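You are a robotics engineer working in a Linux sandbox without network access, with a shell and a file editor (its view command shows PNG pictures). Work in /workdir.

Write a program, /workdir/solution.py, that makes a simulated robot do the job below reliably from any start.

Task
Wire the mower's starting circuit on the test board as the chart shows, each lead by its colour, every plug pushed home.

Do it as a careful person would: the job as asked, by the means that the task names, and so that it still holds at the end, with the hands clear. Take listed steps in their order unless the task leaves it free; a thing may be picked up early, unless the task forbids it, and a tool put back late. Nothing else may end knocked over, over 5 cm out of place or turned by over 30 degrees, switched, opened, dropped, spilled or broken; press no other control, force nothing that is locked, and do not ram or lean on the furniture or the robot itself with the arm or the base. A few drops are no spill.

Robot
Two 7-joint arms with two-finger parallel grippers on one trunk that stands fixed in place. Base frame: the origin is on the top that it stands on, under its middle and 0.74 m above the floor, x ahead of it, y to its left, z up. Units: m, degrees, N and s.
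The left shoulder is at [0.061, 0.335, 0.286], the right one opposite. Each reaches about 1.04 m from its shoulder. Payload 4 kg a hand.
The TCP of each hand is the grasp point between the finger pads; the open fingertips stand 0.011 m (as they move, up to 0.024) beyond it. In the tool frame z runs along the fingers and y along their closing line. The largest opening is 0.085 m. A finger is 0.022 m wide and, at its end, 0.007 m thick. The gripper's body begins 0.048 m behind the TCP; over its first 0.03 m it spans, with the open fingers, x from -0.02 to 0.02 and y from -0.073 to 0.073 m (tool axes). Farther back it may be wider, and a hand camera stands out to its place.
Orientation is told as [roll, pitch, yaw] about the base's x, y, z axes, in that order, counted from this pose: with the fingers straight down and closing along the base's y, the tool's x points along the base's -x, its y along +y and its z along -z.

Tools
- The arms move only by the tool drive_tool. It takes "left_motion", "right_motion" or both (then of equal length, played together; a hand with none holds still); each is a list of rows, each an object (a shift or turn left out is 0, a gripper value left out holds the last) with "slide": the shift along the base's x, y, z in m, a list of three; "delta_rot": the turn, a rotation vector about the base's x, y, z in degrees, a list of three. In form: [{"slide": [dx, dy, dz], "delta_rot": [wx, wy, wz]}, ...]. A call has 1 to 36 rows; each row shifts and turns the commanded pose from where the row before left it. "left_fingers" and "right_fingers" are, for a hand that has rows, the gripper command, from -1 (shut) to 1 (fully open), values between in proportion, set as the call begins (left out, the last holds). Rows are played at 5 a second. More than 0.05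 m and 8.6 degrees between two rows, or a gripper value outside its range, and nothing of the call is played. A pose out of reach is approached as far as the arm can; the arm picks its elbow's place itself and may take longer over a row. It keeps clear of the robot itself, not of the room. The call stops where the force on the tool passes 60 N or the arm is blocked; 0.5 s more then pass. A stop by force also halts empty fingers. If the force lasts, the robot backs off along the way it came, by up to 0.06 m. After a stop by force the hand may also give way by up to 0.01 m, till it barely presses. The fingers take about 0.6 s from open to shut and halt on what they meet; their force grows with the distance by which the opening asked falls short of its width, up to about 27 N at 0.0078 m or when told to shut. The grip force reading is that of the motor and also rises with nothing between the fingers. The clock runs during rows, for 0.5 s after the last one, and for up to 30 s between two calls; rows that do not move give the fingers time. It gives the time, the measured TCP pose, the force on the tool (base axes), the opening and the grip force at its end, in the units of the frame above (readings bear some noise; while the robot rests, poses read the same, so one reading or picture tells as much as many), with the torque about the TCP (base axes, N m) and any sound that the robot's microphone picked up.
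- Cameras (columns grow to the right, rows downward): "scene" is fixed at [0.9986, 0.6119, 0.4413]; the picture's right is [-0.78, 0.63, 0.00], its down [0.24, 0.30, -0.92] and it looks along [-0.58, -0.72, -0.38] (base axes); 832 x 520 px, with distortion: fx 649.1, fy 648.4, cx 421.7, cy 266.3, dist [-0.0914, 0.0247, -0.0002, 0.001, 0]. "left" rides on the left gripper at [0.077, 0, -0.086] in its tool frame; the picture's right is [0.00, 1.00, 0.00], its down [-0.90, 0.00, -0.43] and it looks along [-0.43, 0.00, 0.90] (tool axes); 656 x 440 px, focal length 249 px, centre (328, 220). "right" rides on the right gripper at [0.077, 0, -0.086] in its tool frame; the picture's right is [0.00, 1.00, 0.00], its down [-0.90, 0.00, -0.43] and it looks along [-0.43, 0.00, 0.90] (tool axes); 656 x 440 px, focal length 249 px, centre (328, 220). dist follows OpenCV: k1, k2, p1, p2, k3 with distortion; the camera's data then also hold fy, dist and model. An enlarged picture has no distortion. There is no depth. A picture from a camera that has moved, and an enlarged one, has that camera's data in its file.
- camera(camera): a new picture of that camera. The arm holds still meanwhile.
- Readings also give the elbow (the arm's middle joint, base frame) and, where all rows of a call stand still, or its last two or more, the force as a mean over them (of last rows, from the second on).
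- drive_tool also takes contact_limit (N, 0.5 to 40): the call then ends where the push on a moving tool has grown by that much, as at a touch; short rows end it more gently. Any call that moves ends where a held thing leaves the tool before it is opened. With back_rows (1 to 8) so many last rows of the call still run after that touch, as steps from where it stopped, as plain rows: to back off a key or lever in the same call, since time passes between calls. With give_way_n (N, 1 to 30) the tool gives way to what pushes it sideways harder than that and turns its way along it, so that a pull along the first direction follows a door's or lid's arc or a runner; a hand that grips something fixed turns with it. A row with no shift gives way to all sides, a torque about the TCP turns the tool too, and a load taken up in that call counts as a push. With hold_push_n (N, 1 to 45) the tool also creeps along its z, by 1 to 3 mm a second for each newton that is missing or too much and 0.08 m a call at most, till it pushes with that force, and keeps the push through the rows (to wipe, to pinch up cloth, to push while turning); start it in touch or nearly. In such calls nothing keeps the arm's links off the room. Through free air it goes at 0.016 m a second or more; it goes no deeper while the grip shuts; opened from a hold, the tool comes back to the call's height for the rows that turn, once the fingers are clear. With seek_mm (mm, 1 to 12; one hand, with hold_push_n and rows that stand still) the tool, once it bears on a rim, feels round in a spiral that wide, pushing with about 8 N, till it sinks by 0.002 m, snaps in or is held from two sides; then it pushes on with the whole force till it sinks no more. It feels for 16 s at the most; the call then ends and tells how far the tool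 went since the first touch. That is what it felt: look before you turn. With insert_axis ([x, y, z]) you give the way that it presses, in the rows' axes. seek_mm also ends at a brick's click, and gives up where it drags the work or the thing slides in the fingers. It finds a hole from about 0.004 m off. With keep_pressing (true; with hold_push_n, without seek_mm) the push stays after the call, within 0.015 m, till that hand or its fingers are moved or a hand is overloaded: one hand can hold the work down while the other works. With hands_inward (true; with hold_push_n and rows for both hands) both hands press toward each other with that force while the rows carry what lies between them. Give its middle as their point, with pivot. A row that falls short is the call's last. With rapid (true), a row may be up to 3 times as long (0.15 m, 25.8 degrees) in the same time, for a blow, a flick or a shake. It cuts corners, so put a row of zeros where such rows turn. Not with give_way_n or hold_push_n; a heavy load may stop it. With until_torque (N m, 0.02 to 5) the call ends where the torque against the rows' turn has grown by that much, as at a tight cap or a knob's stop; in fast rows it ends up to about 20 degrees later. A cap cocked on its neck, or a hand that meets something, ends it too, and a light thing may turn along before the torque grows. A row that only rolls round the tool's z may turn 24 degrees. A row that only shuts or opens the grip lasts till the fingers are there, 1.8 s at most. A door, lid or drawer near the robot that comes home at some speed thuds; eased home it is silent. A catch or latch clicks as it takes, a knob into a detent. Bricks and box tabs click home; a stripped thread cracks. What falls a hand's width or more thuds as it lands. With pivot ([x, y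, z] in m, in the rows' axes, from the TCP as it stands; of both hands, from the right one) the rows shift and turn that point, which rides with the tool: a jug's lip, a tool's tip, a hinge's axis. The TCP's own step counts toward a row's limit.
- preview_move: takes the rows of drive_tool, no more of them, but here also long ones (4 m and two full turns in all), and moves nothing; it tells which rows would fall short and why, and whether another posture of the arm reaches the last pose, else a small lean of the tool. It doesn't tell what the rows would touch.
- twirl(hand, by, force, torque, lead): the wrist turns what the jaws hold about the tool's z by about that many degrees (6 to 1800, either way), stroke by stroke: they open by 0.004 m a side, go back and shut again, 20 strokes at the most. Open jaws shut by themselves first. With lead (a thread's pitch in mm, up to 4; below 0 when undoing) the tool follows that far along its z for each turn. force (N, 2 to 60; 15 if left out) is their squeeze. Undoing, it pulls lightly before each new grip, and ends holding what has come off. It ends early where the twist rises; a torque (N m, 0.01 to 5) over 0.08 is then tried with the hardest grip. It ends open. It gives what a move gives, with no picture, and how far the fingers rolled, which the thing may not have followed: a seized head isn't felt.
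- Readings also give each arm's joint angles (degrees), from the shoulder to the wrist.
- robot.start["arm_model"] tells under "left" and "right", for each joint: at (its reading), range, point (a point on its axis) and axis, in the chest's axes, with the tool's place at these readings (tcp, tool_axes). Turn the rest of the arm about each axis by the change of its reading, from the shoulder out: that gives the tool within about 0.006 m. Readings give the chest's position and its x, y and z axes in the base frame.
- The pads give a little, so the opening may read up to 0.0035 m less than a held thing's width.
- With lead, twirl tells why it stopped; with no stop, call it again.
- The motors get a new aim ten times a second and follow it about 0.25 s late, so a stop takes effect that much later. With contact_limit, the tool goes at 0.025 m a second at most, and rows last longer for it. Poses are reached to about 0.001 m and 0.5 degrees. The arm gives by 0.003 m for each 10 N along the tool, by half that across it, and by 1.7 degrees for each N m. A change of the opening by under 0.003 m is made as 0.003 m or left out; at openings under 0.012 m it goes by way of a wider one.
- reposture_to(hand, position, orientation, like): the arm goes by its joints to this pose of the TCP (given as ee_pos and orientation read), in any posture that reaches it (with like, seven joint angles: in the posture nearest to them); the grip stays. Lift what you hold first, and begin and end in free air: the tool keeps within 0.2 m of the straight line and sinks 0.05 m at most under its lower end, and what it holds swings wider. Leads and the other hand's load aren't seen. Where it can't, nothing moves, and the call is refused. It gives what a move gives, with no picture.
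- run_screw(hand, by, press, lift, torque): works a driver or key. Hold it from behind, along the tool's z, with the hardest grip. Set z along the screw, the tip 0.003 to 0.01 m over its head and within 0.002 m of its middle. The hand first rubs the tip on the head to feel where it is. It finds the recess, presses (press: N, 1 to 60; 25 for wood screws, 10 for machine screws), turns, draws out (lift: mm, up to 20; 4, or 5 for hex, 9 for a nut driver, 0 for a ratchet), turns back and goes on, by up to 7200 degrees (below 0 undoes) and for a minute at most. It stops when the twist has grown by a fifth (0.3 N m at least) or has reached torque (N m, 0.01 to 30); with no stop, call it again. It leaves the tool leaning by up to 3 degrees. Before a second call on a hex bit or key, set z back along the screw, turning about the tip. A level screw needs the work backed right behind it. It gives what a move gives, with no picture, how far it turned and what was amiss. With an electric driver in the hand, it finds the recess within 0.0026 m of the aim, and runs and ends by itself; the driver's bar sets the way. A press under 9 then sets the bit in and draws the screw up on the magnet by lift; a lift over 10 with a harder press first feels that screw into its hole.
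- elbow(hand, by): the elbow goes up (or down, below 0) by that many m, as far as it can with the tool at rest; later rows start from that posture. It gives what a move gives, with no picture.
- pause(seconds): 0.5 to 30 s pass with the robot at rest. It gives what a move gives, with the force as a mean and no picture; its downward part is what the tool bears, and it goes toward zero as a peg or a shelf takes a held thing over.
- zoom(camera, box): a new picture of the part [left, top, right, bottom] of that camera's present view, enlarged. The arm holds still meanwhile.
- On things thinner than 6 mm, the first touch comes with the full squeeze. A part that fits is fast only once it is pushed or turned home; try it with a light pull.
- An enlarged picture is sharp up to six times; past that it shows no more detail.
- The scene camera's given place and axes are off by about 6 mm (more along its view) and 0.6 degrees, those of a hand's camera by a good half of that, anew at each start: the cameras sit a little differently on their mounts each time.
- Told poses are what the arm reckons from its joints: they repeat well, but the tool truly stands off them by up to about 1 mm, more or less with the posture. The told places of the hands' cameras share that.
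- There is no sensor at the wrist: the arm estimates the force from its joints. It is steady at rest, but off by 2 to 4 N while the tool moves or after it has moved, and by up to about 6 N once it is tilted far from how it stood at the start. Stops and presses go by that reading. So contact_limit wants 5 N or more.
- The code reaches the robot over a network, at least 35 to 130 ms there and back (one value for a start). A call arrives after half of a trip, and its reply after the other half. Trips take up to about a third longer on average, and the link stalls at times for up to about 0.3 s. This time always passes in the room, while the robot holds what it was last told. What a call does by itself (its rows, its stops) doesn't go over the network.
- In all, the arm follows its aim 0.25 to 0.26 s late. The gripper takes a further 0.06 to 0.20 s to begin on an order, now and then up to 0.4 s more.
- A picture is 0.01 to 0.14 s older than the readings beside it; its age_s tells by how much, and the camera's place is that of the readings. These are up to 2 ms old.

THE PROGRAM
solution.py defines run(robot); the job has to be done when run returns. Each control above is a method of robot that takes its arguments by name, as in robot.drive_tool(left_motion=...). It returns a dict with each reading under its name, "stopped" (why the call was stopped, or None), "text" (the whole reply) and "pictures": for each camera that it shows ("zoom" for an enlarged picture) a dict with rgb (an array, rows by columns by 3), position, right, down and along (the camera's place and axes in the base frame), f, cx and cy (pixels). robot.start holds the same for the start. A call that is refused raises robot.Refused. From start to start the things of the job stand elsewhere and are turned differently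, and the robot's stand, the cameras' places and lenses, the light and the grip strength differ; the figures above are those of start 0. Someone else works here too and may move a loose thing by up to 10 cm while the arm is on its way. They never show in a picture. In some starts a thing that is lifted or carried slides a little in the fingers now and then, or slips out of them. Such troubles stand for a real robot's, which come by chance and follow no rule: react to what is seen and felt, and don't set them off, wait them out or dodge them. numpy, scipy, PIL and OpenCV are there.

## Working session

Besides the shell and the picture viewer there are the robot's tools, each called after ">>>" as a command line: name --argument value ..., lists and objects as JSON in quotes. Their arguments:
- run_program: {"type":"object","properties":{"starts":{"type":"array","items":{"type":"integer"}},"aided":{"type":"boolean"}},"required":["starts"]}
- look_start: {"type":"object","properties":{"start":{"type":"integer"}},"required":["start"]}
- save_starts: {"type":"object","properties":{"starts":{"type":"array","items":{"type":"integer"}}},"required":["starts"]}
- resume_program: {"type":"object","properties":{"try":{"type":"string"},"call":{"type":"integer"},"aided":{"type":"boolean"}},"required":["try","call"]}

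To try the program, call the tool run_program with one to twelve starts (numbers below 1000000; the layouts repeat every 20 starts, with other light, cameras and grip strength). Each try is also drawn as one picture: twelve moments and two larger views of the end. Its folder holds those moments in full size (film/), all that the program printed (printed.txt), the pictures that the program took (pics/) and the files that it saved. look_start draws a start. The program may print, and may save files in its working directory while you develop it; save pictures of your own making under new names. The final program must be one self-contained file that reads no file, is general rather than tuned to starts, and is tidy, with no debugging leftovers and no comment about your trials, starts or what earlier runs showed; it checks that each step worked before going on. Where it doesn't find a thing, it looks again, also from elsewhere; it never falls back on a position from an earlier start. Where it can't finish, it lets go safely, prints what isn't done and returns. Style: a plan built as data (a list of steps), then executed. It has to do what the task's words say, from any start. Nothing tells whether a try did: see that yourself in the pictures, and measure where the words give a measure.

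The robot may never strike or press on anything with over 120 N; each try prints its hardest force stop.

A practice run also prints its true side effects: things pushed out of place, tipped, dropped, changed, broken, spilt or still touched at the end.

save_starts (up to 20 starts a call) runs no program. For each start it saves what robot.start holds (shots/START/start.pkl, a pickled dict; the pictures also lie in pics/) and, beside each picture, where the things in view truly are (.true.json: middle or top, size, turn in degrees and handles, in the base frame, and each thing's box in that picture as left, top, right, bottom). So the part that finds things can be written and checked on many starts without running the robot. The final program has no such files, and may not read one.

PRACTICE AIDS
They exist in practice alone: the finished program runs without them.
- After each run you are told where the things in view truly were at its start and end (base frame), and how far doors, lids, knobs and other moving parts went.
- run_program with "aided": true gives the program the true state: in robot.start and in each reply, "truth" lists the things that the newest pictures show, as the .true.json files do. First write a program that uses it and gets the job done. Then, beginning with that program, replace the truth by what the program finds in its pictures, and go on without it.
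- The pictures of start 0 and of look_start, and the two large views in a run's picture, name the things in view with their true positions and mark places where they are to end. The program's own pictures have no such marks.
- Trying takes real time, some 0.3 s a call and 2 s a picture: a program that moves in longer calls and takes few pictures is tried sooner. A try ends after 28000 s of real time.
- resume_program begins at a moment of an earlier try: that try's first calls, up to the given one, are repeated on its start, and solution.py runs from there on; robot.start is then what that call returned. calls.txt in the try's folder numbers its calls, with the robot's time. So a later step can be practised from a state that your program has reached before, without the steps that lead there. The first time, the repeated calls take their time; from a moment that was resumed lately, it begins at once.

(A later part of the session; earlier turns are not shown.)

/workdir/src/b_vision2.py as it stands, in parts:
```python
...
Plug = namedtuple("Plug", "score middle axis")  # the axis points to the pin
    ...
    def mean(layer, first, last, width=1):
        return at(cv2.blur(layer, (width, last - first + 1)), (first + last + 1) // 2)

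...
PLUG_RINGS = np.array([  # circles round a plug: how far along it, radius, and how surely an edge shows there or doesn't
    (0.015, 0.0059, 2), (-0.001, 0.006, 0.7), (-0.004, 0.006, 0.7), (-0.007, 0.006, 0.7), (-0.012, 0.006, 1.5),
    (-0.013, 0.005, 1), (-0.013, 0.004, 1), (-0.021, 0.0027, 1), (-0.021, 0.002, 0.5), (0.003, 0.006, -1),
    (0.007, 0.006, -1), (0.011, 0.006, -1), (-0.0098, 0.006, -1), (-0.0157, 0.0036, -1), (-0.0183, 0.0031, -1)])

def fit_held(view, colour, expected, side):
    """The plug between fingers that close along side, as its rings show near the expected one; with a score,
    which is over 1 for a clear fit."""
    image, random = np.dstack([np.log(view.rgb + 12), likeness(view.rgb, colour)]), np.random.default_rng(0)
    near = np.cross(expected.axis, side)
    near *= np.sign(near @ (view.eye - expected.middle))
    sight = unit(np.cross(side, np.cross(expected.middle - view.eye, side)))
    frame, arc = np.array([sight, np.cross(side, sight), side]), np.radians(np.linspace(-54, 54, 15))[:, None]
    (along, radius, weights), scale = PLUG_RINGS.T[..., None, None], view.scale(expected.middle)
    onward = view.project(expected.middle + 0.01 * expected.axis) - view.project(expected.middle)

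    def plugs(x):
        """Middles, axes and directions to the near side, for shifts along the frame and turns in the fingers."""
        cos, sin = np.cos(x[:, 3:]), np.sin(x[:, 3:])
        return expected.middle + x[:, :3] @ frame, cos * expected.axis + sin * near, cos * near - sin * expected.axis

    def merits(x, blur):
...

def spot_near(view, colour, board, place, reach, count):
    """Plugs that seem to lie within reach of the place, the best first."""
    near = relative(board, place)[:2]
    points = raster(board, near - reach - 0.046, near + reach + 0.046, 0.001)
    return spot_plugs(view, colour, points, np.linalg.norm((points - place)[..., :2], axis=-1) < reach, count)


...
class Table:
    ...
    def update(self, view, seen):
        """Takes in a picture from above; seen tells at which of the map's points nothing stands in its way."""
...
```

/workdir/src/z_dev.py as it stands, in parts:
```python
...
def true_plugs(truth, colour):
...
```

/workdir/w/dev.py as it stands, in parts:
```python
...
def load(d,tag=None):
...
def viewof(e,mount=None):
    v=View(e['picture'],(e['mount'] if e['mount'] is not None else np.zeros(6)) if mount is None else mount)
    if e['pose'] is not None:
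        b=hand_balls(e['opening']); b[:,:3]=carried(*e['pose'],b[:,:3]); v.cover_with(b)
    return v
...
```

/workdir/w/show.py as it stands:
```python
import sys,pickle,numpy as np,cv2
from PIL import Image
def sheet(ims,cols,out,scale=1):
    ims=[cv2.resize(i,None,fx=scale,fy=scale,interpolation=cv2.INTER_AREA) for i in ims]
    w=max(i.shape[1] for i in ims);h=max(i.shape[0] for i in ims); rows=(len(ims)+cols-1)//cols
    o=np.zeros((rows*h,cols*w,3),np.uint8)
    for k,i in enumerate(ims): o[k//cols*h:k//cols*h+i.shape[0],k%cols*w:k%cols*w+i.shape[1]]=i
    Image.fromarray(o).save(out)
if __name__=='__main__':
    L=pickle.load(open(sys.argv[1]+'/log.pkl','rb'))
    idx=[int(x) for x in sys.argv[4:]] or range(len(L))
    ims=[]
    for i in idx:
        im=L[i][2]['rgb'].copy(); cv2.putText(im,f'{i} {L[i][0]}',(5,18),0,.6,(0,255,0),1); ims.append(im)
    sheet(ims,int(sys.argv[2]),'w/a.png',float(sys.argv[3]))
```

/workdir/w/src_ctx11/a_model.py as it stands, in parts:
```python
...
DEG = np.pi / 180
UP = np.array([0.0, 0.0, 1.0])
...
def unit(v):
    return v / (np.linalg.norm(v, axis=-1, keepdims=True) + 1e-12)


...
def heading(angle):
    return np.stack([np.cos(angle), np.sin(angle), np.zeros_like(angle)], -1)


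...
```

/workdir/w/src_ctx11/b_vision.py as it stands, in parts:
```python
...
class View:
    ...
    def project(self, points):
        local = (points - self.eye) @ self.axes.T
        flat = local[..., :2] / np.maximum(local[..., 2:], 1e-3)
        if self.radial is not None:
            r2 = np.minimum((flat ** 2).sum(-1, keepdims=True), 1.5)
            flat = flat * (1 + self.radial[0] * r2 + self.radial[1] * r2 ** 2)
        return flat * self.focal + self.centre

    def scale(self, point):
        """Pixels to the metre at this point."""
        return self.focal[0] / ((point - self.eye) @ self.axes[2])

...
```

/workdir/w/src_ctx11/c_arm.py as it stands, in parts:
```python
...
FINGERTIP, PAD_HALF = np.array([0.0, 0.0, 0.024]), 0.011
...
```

```bash
cd /workdir; cat > w/t48.py <<'EOF'
exec(open('/workdir/w/dev.py').read().split("if __name__")[0])
import re
cases=[('033_start503',336,'blue'),('033_start507',459,'blue'),('040_start707',452,'blue'),('033_start438',355,'blue'),('040_start718',342,'blue'),('040_start719',375,'blue')]
ims=[]
def rings(im,v,p,side,col):
    near=np.cross(p.axis,side); near*=np.sign(near@(v.eye-p.middle)); arc=np.radians(np.linspace(-70,70,15))[:,None]
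    for a,r,w in list(PLUG_RINGS[:9])+[(0.029,0.0005,1)]:
        pts=v.project(p.middle+a*p.axis+r*(np.cos(arc)*near+np.sin(arc)*side))
        for q in pts: cv2.circle(im,(int((q[0]-.5)*16),int((q[1]-.5)*16)),12,col,-1,cv2.LINE_AA,4)
for run,call,col in cases:
    e=min(load('runs/'+run,'measure'),key=lambda e:abs(e['call']-call)); v=viewof(e); pos,R=e['pose']; side=R[:,1]
    c,u,t=min(true_plugs(e['truth'],col),key=lambda t:np.linalg.norm(t[0]-pos))
    fwd=unit(np.cross(side,UP)); fwd*=np.sign(fwd@(R[:,2]))
    u=fwd*np.sin(t['tilt']*DEG)-UP*np.cos(t['tilt']*DEG)
    m=c-0.004*u; m-=side*((m-pos)@side); ex=Plug(0,m,u)
    p=fit_held(v,col,ex,side)
    print(run,e['call'],t['tilt'],p.score,np.degrees(np.arccos(-p.axis[2])),(p.middle-m)@np.c_[u,side,np.cross(u,side)]*1000)
    base=(255*(e['picture']['rgb']/255.)**0.6).astype(np.uint8)
    for q,cc in ((None,None),(ex,(0,255,0)),(p,(255,0,0))):
        im=base.copy()
        if q: rings(im,v,q,side,cc)
        ims.append(cv2.resize(im[:,200:456],None,fx=1.2,fy=1.2))
sheet(ims,6,'/workdir/w/a.png',1)
EOF
python3 w/t48.py
```

```text
033_start503 336 82 1.04364373211773 73.7360210212789 [2.0265 0.035  1.2837]
033_start507 459 73 1.0855514944867022 65.30867127440574 [1.12   0.1486 1.1546]
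040_start707 452 85 1.0492046685194167 85.08628637632744 [ 0.8277  0.6077 -1.3526]
033_start438 355 84 0.897160221081557 76.7120350482707 [1.8787 1.0755 1.5723]
040_start718 342 89 1.0247250360013298 93.23565734142153 [ 2.9421 -0.0694  5.0093]
040_start719 375 83 1.1607622220423774 83.10461828634264 [ 1.8926  0.4059 -1.1483]
```

View /workdir/w/a.png

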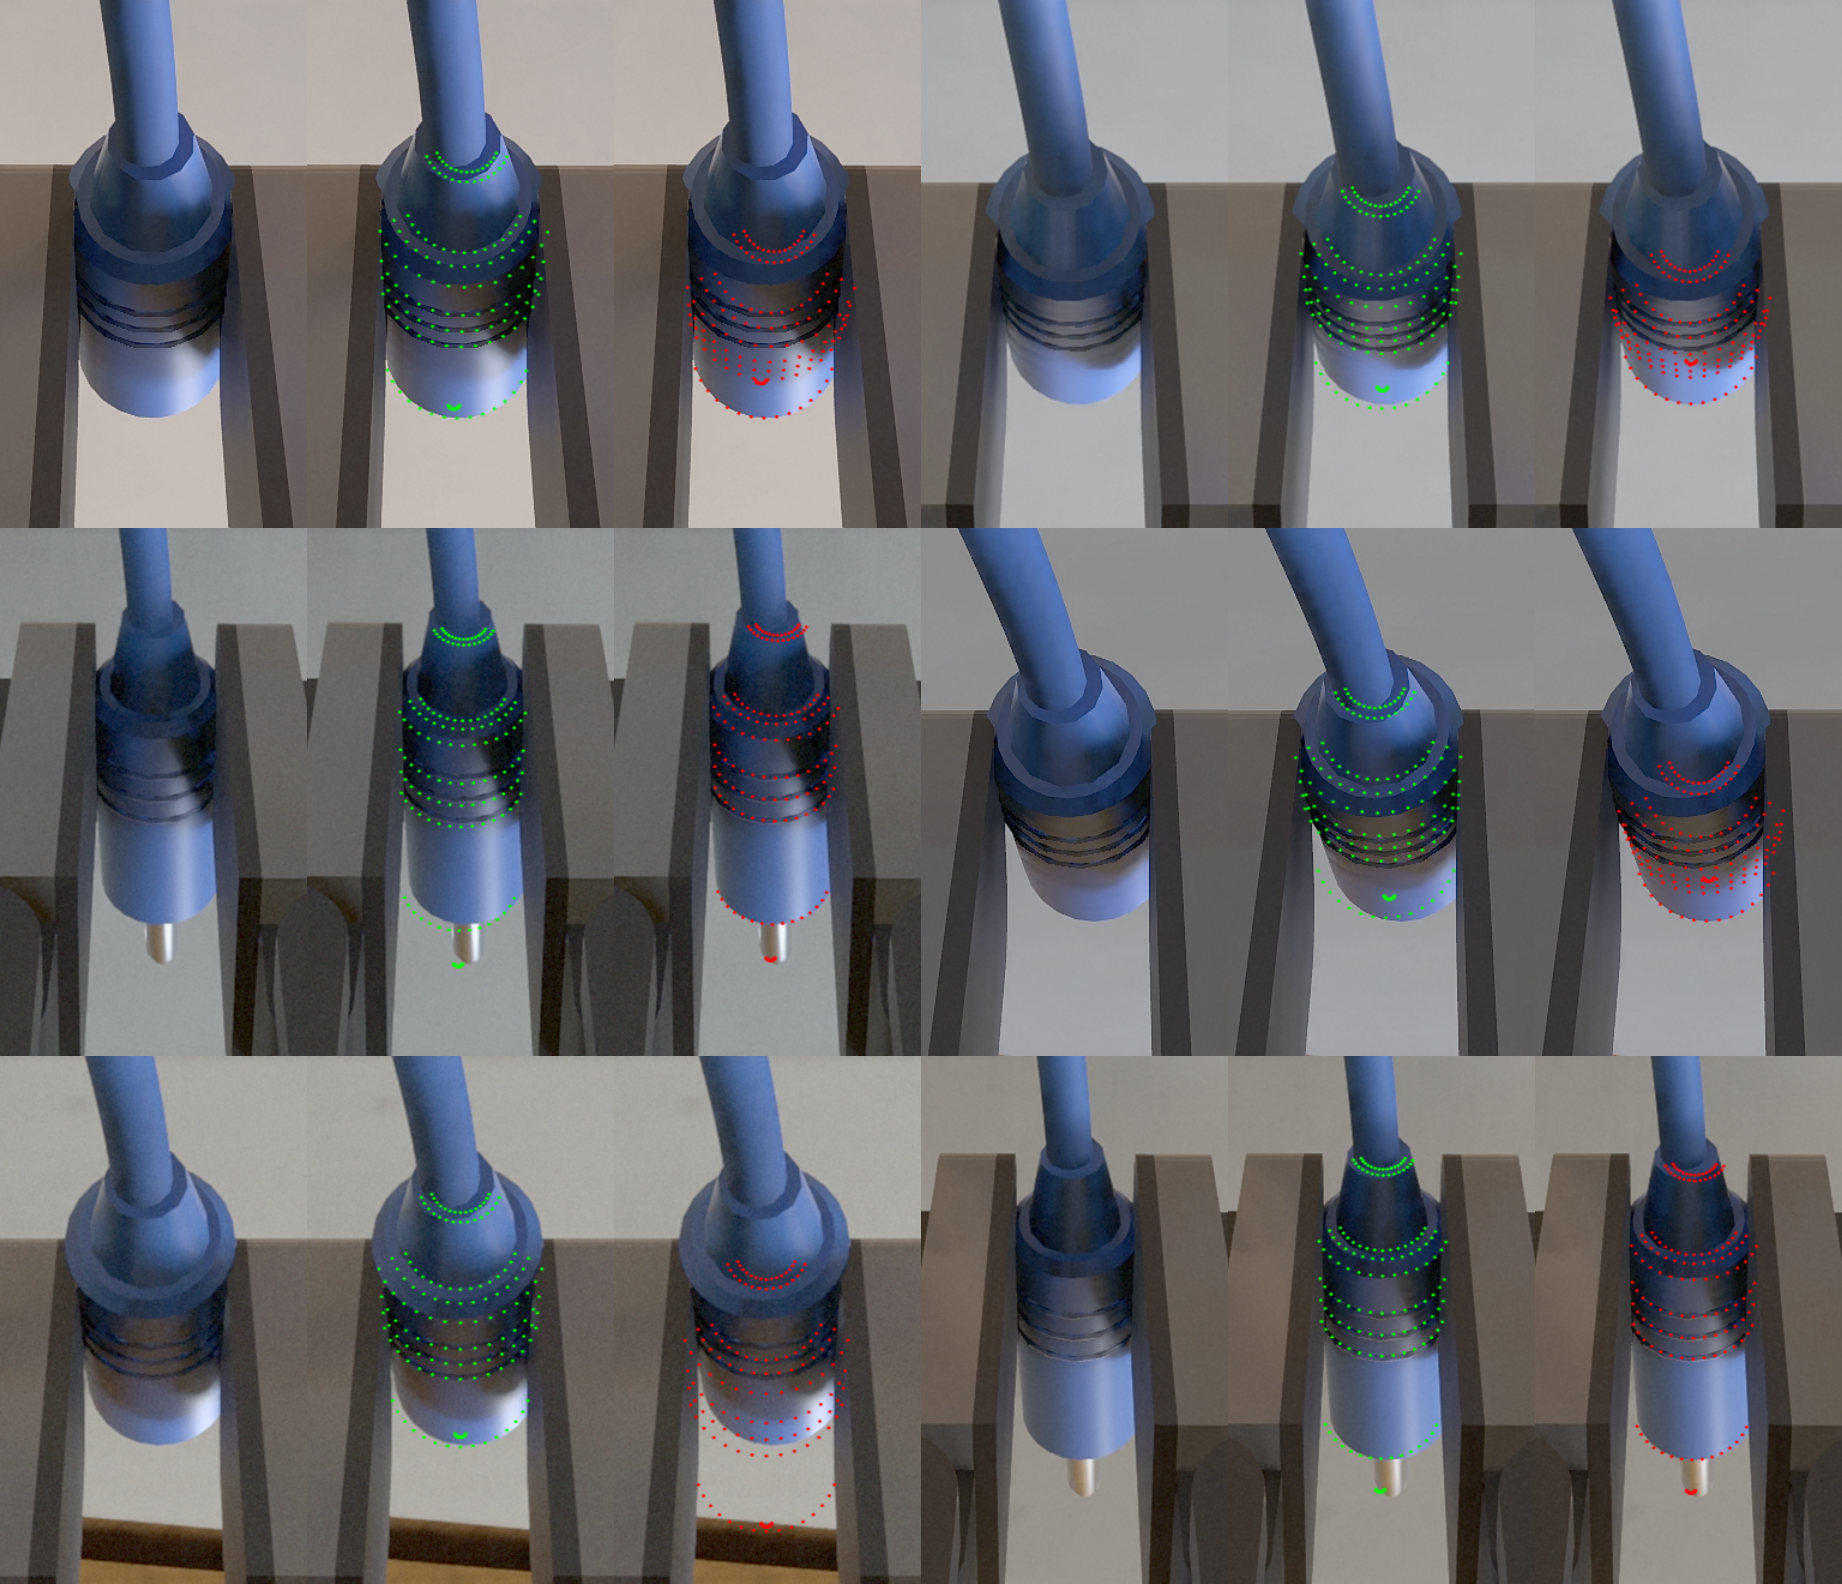

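```bash
cd /workdir; cat > w/mkheld.py <<'EOF'
exec(open('/workdir/w/dev.py').read().split("if __name__")[0])
import re
out=[]
for d in sorted(glob.glob('runs/0[34]*')):
    if int(d[5:8]) not in (33,39,40): continue
    cols={}; col=''
    for l in open(d+'/notes.txt'):
        m=re.match(r'\[(\d+) t\d+\] +(.*)',l)
        if not m: continue
        if m.group(2).startswith('== wire'): col=m.group(2).split()[3]
        if m.group(2).startswith('held'): cols[int(m.group(1))]=col
    with open(d+'/log.pkl','rb') as f:
        while True:
            try: e=pickle.load(f)
            except EOFError: break
            if not e['tag'].startswith('measure') or e['call'] not in cols: continue
            pos,R=e['pose']; side=R[:,1]; tip=pos+R@FINGERTIP
            T=[(np.linalg.norm(np.array(t['centre'])-tip),t) for t in e['truth'] if t['name'].endswith(' plug')]
            if not T: continue
            dist,t=min(T,key=lambda x:x[0])
            if dist>0.02: continue
            fwd=unit(np.cross(side,UP)); tl=t['tilt']*DEG
            c=np.array(t['centre'])
            if t['tilt']>50:
                ys=heading(np.array((t['yaw']-90)*DEG)); cands=[fwd*np.sign(fwd@ys)*np.sin(tl)-UP*np.cos(tl)]
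            else: cands=[s*fwd*np.sin(tl)-UP*np.cos(tl) for s in (1,-1)]
            e.update(run=d[5:],colour=t['name'].split()[0],c=c,cands=np.array(cands),truth=None); out.append(e)
pickle.dump(out,open('w/H2.pkl','wb')); print(len(out))
EOF
python3 w/mkheld.py
cat > w/held6.py <<'EOF'
exec(open('/workdir/w/dev.py').read().split("if __name__")[0])
if len(sys.argv)>3: exec(open(sys.argv[3]).read())
H=pickle.load(open('/workdir/w/H2.pkl','rb')); part=int(sys.argv[1]); out=[]; t0=time.time()
for k,e in list(enumerate(H))[part::2]:
    if e['run']=='040_start718' and 364<e['call']<450: continue
    rnd=np.random.default_rng(k)
    e={**e,'picture':{**e['picture'],'rgb':cv2.imdecode(e['picture']['rgb'],1)}}; v=viewof(e); pos,R=e['pose']; side=R[:,1]
    u=unit(e['cands'].mean(0)); m=e['c']-0.004*u; m=m-side*((m-pos)@side)
    w=np.cross(side,u); th=rnd.normal()*3*DEG
    ex=Plug(0,m+rnd.normal()*0.001*w+rnd.normal()*0.001*u,u*np.cos(th)+w*np.sin(th))
    p=fit_held(v,e['colour'],ex,side)
    errs=[((p.middle+0.029*p.axis-e['c']-0.025*cu), np.cross(cu,p.axis)@side/DEG,cu) for cu in e['cands']]
    tip,da,cu=min(errs,key=lambda x:abs(x[1]))
    out.append((k,e['run'],e['call'],np.array([tip@cu,tip@np.cross(side,cu),tip@side])*1000,da,p.score,(u@v.axes[2]),e['colour']))
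pickle.dump(out,open(f'/workdir/w/held_{sys.argv[2]}_{part}.pkl','wb')); print((time.time()-t0)/len(out))
EOF
cat > w/held7.py <<'EOF'
import sys,pickle,numpy as np
for name in sys.argv[1:]:
    O=sum([pickle.load(open(f'/workdir/w/held_{name}_{p}.pkl','rb')) for p in (0,1)],[])
    tip=np.array([o[3] for o in O]); da=np.array([o[4] for o in O]); sc=np.array([o[5] for o in O]); along=np.array([o[6] for o in O]); col=np.array([o[7] for o in O])
    bad=(np.abs(tip[:,1])>2.6)|(np.abs(da)>5)
    print(name,len(O),'bad',bad.sum(),'rms good',np.sqrt((tip[~bad]**2).mean(0)).round(2),'angle',np.sqrt((da[~bad]**2).mean()).round(2))
    for c in ('yellow','red','blue','black'):
        print('  ',c,'good score pct',np.percentile(sc[~bad&(col==c)],[1,5,25,50]).round(2),'bad',sorted([(round(float(s),2),round(float(a),2),int(d)) for s,a,d in zip(sc[bad&(col==c)],along[bad&(col==c)],da[bad&(col==c)])]))
EOF
export OMP_NUM_THREADS=1; (python3 w/held6.py 0 base & python3 w/held6.py 1 base; wait); python3 w/held7.py base
```

```text
520
0.5589772458133019
0.5583914124120878
base 507 bad 62 rms good [1.13 0.75 0.54] angle 0.93
   yellow good score pct [0.98 1.06 1.2  1.26] bad [(0.6, -0.51, 10), (0.61, -0.25, 15), (0.63, -0.32, 6), (0.65, -0.59, 16), (0.65, -0.52, 0), (0.69, -0.69, 9), (0.74, -0.72, 12), (0.74, -0.63, 13), (0.86, -0.43, -3), (0.87, 0.81, 12), (0.9, 0.86, -12), (1.18, 0.83, -18)]
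   red good score pct [0.83 1.   1.18 1.25] bad [(0.53, -0.29, 12), (0.55, -0.78, 10), (0.67, -0.63, -8), (0.69, 1.0, 13), (0.72, -0.81, 7), (0.72, -0.75, 8), (0.72, -0.74, 10), (0.72, -0.65, 14), (0.72, 0.29, 12), (0.74, -0.63, 16), (0.75, -0.65, 13), (0.77, -0.81, 16), (0.83, 0.83, 6), (0.83, 0.83, 7), (0.84, 0.82, 6), (0.87, -0.83, 9), (0.91, -0.08, 5), (0.93, -0.25, -7), (1.0, -0.26, -1), (1.1, 0.26, -5)]
   blue good score pct [0.84 0.95 1.14 1.24] bad [(0.52, -0.4, -14), (0.7, 0.62, -9), (0.72, -0.63, -5), (0.74, -0.56, 0), (0.74, -0.08, -9), (0.75, 0.81, -1), (0.77, 0.18, 5), (0.79, -0.88, 19), (0.8, -0.96, 0), (0.83, -0.03, 2), (0.88, -0.09, -7), (0.88, 0.22, 14), (0.9, -0.89, 6), (0.9, 0.88, 7), (1.04, 0.83, 8), (1.04, 0.85, -16), (1.07, 0.75, 26), (1.11, 0.88, 7), (1.2, -0.36, 2), (1.22, 0.65, 10), (1.24, 0.9, -9)]
   black good score pct [0.72 0.79 0.93 0.97] bad [(0.61, 0.43, -12), (0.63, -0.66, 13), (0.65, -0.71, 10), (0.87, -0.88, 13), (0.89, 0.74, -8), (0.89, 0.82, 0), (0.9, 0.74, -4), (0.94, 0.82, -8), (0.94, 0.82, -8)]
```

```bash
cd /workdir; python3 - <<'EOF'
s=open('w/mkheld.py').read()
s=s.replace("        if m.group(2).startswith('held'): cols[int(m.group(1))]=col","        if m.group(2).startswith('move'): roll=eval(re.findall(r'\\[[^]]*\\]',m.group(2))[0])[6]\n        if m.group(2).startswith('held'): cols[int(m.group(1))]=roll")
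s=s.replace("ys=heading(np.array((t['yaw']-90)*DEG));","ys=R[:,0]*(1 if cols[e['call']]==0 else -1);")
open('w/mkheld.py','w').write(s)
EOF
python3 w/mkheld.py
cat > w/fit_b.py <<'EOF'
PLUG_RINGS = np.array([  # arcs round a plug: how far along it, radius, how far round, and how surely an edge shows there or doesn't
    (0.015, 0.0059, 0, 2), (-0.001, 0.006, 0, 0.7), (-0.004, 0.006, 0, 0.7), (-0.007, 0.006, 0, 0.7), (-0.012, 0.006, 0, 1.5),
    (-0.013, 0.005, 0, 1), (-0.013, 0.004, 0, 1), (-0.021, 0.0027, 0, 1), (-0.021, 0.002, 0, 0.5), (0.003, 0.006, 0, -1),
    (0.007, 0.006, 0, -1), (0.011, 0.006, 0, -1), (-0.0098, 0.006, 0, -1), (-0.0157, 0.0036, 0, -1), (-0.0183, 0.0031, 0, -1),
    (-0.013, 0.005, 95, 0.6), (-0.013, 0.005, -95, 0.6), (-0.021, 0.0027, 95, 0.4), (-0.021, 0.0027, -95, 0.4)])
import inspect as _i
_s=open('/workdir/src/b_vision2.py').read(); _s=_s[_s.index('def fit_held'):_s.index('def spot_near')]
_s=_s.replace("(along, radius, weights), scale = PLUG_RINGS.T[..., None, None], view.scale(expected.middle)",
 "(along, radius, around, weights), scale = PLUG_RINGS.T[..., None, None], view.scale(expected.middle)\n    arc = around * DEG + arc * np.where(around, 0.7, 1)\n    weights = weights * np.where(around, np.clip(2 * unit(expected.middle - view.eye) @ expected.axis - 0.6, 0, 1), 1)")
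exec(_s)
EOF
export OMP_NUM_THREADS=1; (python3 w/held6.py 0 base & python3 w/held6.py 1 base; wait); (python3 w/held6.py 0 b w/fit_b.py & python3 w/held6.py 1 b w/fit_b.py; wait); python3 w/held7.py base b
```

```text
520
0.5411906129286694
0.5454604053121852
0.6822124100106908
0.6864869566302997
base 507 bad 23 rms good [1.02 0.78 0.54] angle 0.89
   yellow good score pct [1.01 1.06 1.2  1.25] bad [(0.86, -0.43, -3), (1.18, 0.83, -18)]
   red good score pct [0.84 0.99 1.18 1.25] bad [(0.53, -0.29, 12), (0.67, 0.83, 16), (0.83, 0.83, 6), (0.83, 0.83, 7), (0.84, 0.82, 6), (0.91, -0.08, 5), (1.1, 0.26, -5)]
   blue good score pct [0.84 0.97 1.15 1.24] bad [(0.7, 0.62, -9), (0.9, 0.88, 7), (1.04, 0.83, 8), (1.04, 0.85, -16), (1.07, 0.75, 26), (1.11, 0.88, 7), (1.2, -0.36, 2), (1.22, 0.65, 10), (1.24, 0.9, -9)]
   black good score pct [0.76 0.83 0.93 0.98] bad [(0.89, 0.74, -8), (0.89, 0.82, 0), (0.9, 0.74, -4), (0.94, 0.82, -8), (0.94, 0.82, -8)]
b 507 bad 17 rms good [0.9  0.75 0.54] angle 0.85
   yellow good score pct [1.07 1.3  1.49 1.56] bad [(0.86, -0.43, -3)]
   red good score pct [1.04 1.09 1.36 1.53] bad [(0.53, -0.29, 12), (0.9, 0.83, 10), (0.91, -0.08, 5), (1.04, 0.83, 6), (1.05, 0.82, 6), (1.08, 0.83, 6), (1.1, 0.26, -5)]
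   blue good score pct [0.86 1.07 1.39 1.52] bad [(1.2, -0.36, 2), (1.21, 0.81, -5), (1.25, 0.85, -4), (1.31, 0.75, 26), (1.34, 0.88, 7), (1.53, 0.9, -9)]
   black good score pct [0.78 1.05 1.21 1.28] bad [(1.14, 0.8, -5), (1.2, 0.82, -8), (1.23, 0.82, -9)]
```

```bash
cd /workdir; wc -l src/*; cat build.py; cat src/a_model.py
```

```text
   176 src/a_model.py
   320 src/b_vision.py
   322 src/b_vision2.py
   173 src/c_arm.py
   249 src/d_rig.py
   283 src/e_plan.py
   346 src/e_touch.py
   465 src/f_job.py
    41 src/g_run.py
   232 src/z_dev.py
  2607 total
import glob,sys,re
files=sorted(glob.glob('/workdir/src/[a-y]*.py'))
dev=len(sys.argv)>1 and sys.argv[1]=='dev'
if dev: files.append('/workdir/src/z_dev.py')
text=''.join(open(f).read() for f in files)
if not dev:
    text=''.join(l for l in text.splitlines(True) if not re.match(r'\s*(note|dev_\w+)\(',l))
    assert not re.search(r'\bnote\(|\bdev_',text)
open('/workdir/solution.py','w').write(text)
compile(text,'s','exec')
"""Wire the mower's starting circuit as its chart shows.

The leads lie flat and the sockets face up. A plug is therefore taken with the hand leaning over its
cord, stood upright by tipping the hand the other way, lined up by the hand's camera and pushed in
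till it snaps. Where the arm can't lean like that, the plug is first laid down in a better place.
Lengths are in metres, angles in radians, unless a name says otherwise.
"""
import copy
from collections import Counter, namedtuple
from contextlib import contextmanager

import cv2
import numpy as np
from scipy.ndimage import distance_transform_edt, map_coordinates
from scipy.optimize import least_squares
from scipy.spatial.transform import Rotation

DEG = np.pi / 180
UP = np.array([0.0, 0.0, 1.0])
HANDS = ("left", "right")

# ---------------------------------------------------------------------------------------------
# The things. Board frame: origin under the plate's middle, x to its front, y toward the solenoid.
# ---------------------------------------------------------------------------------------------

BOARD_BOXES = [  # least corner, greatest corner, material
    ((-0.105, -0.210, 0.000), (0.105, 0.210, 0.012), "wood"),
    ((-0.080, -0.193, 0.012), (-0.009, -0.079, 0.098), "dark"),
    ((-0.077, 0.030, 0.012), (-0.025, 0.168, 0.072), "brass"),
    ((0.031, -0.193, 0.012), (0.085, -0.067, 0.052), "grey"),
    ((0.031, -0.016, 0.012), (0.085, 0.072, 0.052), "dark"),
    ((0.028, 0.072, 0.012), (0.088, 0.174, 0.074), "dark"),
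    ((0.040, 0.174, 0.024), (0.076, 0.196, 0.061), "dark"),
]
SOCKETS = {
    "battery -": (-0.0521, -0.1698, 0.098), "battery +": (-0.0521, -0.1018, 0.098),
    "solenoid COIL": (-0.0567, 0.053, 0.072), "solenoid IN": (-0.0567, 0.099, 0.072),
    "solenoid OUT": (-0.0567, 0.145, 0.072),
    "switch LIGHTS": (0.0528, -0.1309, 0.052), "switch START": (0.0528, -0.0889, 0.052),
    "motor -": (0.053, 0.0059, 0.052), "motor +": (0.053, 0.0519, 0.052),
}
RING_RADIUS, BUSHING_RADIUS = 0.0073, 0.003  # round each socket's hole
LABEL_OFFSET = (0.023, 0.0, 0.00025)  # from a socket to the middle of its white label
LABEL_HALF = (0.0071, 0.0181)

# The chart is a leaning panel; places on it are (across from its middle, up from its foot).
CHART_HALF_WIDTH, CHART_HEIGHT, CHART_DEPTH, CHART_SLOPE = 0.21, 0.30, 0.193, 62 * DEG
CHART_TERMINALS = {
    "battery -": (-0.1595, 0.174), "battery +": (-0.0885, 0.174),
    "solenoid COIL": (0.072, 0.180), "solenoid IN": (0.120, 0.180), "solenoid OUT": (0.168, 0.180),
    "switch LIGHTS": (-0.120, 0.087), "switch START": (-0.076, 0.087),
    "motor -": (0.0235, 0.087), "motor +": (0.072, 0.087),
}
CHART_FRAMES = [(-0.184, 0.157, -0.0645, 0.240), (0.047, 0.163, 0.193, 0.246),
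                (-0.186, 0.019, -0.055, 0.104), (0.001, 0.019, 0.095, 0.104)]
CHART_TEXTS = [(-0.185, 0.278, 0.185, 0.292), (-0.177, 0.219, -0.072, 0.234), (0.057, 0.224, 0.183, 0.241),
               (0.054, 0.196, 0.186, 0.208), (-0.180, 0.025, -0.062, 0.039), (0.006, 0.029, 0.088, 0.036),
               (-0.139, 0.060, -0.058, 0.068), (-0.172, 0.200, -0.146, 0.205), (0.011, 0.068, 0.037, 0.073)]

COLOURS = ("yellow", "red", "blue", "black")  # in this order the fewest leads get in the hand's way
PLUG_RADIUS, PLUG_FACE, PLUG_TIP = 0.006, 0.015, 0.029  # its face and its pin's tip, from its middle
OPEN, WIDE = 0.022, 0.085  # the fingers' opening for taking a plug, and their widest
LEAD_SPARE = 0.19  # a lead is this much longer than the way between its sockets


class Trouble(Exception):
    """A step didn't work out; the message says how."""


class Stuck(Trouble):
    """A plug can't be found, or can't be handled where it is."""


class Snagged(Trouble):
    """Something has stopped an arm."""


class Askew(Trouble):
    """Seen from close by, a plug doesn't lie as the move to it supposes."""

    def __init__(self, plug):
        super().__init__("its plug lies askew")
        self.plug = plug


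# ---------------------------------------------------------------------------------------------
# Geometry
# ---------------------------------------------------------------------------------------------

def unit(v):
    return v / (np.linalg.norm(v, axis=-1, keepdims=True) + 1e-12)


def wrap(angle):
    return (angle + np.pi) % (2 * np.pi) - np.pi


def heading(angle):
    return np.stack([np.cos(angle), np.sin(angle), np.zeros_like(angle)], -1)


def bearing(v):
    return np.arctan2(v[..., 1], v[..., 0])


def spin(axis, angle):
    """Rotation matrices about the coordinate axis 0, 1 or 2."""
    angle = np.asarray(angle, float)
    i, j = (axis + 1) % 3, (axis + 2) % 3
    m = np.zeros(angle.shape + (3, 3))
    m[..., axis, axis] = 1
    m[..., i, i] = m[..., j, j] = np.cos(angle)
    m[..., j, i] = np.sin(angle)
    m[..., i, j] = -np.sin(angle)
    return m


def turned(rotation, v):
    return (rotation @ np.asarray(v, float)[..., None])[..., 0]


def transposed(rotation):
    return np.swapaxes(rotation, -1, -2)


def grid(*axes):
    """Every combination of the values, a row each."""
    return np.stack(np.meshgrid(*axes, indexing="ij"), -1).reshape(-1, len(axes))


def span(half, step):
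    n = int(round(half / step))
    return np.arange(-n, n + 1) * step


def placed(pose, points):
    """Points of a thing that stands at pose (x, y, yaw), in the base frame; poses may be many."""
    pose = np.asarray(pose, float)
    shift = np.concatenate([pose[..., :2], np.zeros_like(pose[..., :1])], -1)
    moved = np.asarray(points, float) @ transposed(spin(2, pose[..., 2]))
    return moved + (shift[..., None, :] if pose.ndim > 1 else shift)


def relative(pose, points):
    return (points - [pose[0], pose[1], 0]) @ spin(2, pose[2])


def box_distance(points, low, high):
    outside = np.maximum(np.subtract(low, points), np.subtract(points, high))
    return np.linalg.norm(np.maximum(outside, 0), axis=-1) + np.minimum(outside.max(-1), 0)


def segment_distance(points, a, b):
    t = np.clip((points - a) @ (b - a) / ((b - a) @ (b - a) + 1e-12), 0, 1)
    return np.linalg.norm(points - a - t[..., None] * (b - a), axis=-1)


def hidden_by_board(board, eye, points):
    """Which of the points the board's parts hide from the eye."""
    eye, points = relative(board, eye), relative(board, points)
    way = points - eye
    way = np.where(np.abs(way) < 1e-9, 1e-9, way)
    hidden = np.zeros(points.shape[:-1], bool)
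    for low, high, _ in BOARD_BOXES:
        a, b = (low - eye) / way, (high - eye) / way
        enter, leave = np.minimum(a, b).max(-1), np.maximum(a, b).min(-1)
        hidden |= (enter < leave) & (enter < 0.995) & (leave > 0)
    return hidden


def on_chart(across, up):
    """Places on the chart's panel in the chart's frame (origin at the middle of its foot, x to its front)."""
    across, up = np.broadcast_arrays(across, up)
    return np.stack([-up * np.cos(CHART_SLOPE), across, up * np.sin(CHART_SLOPE)], -1)
```

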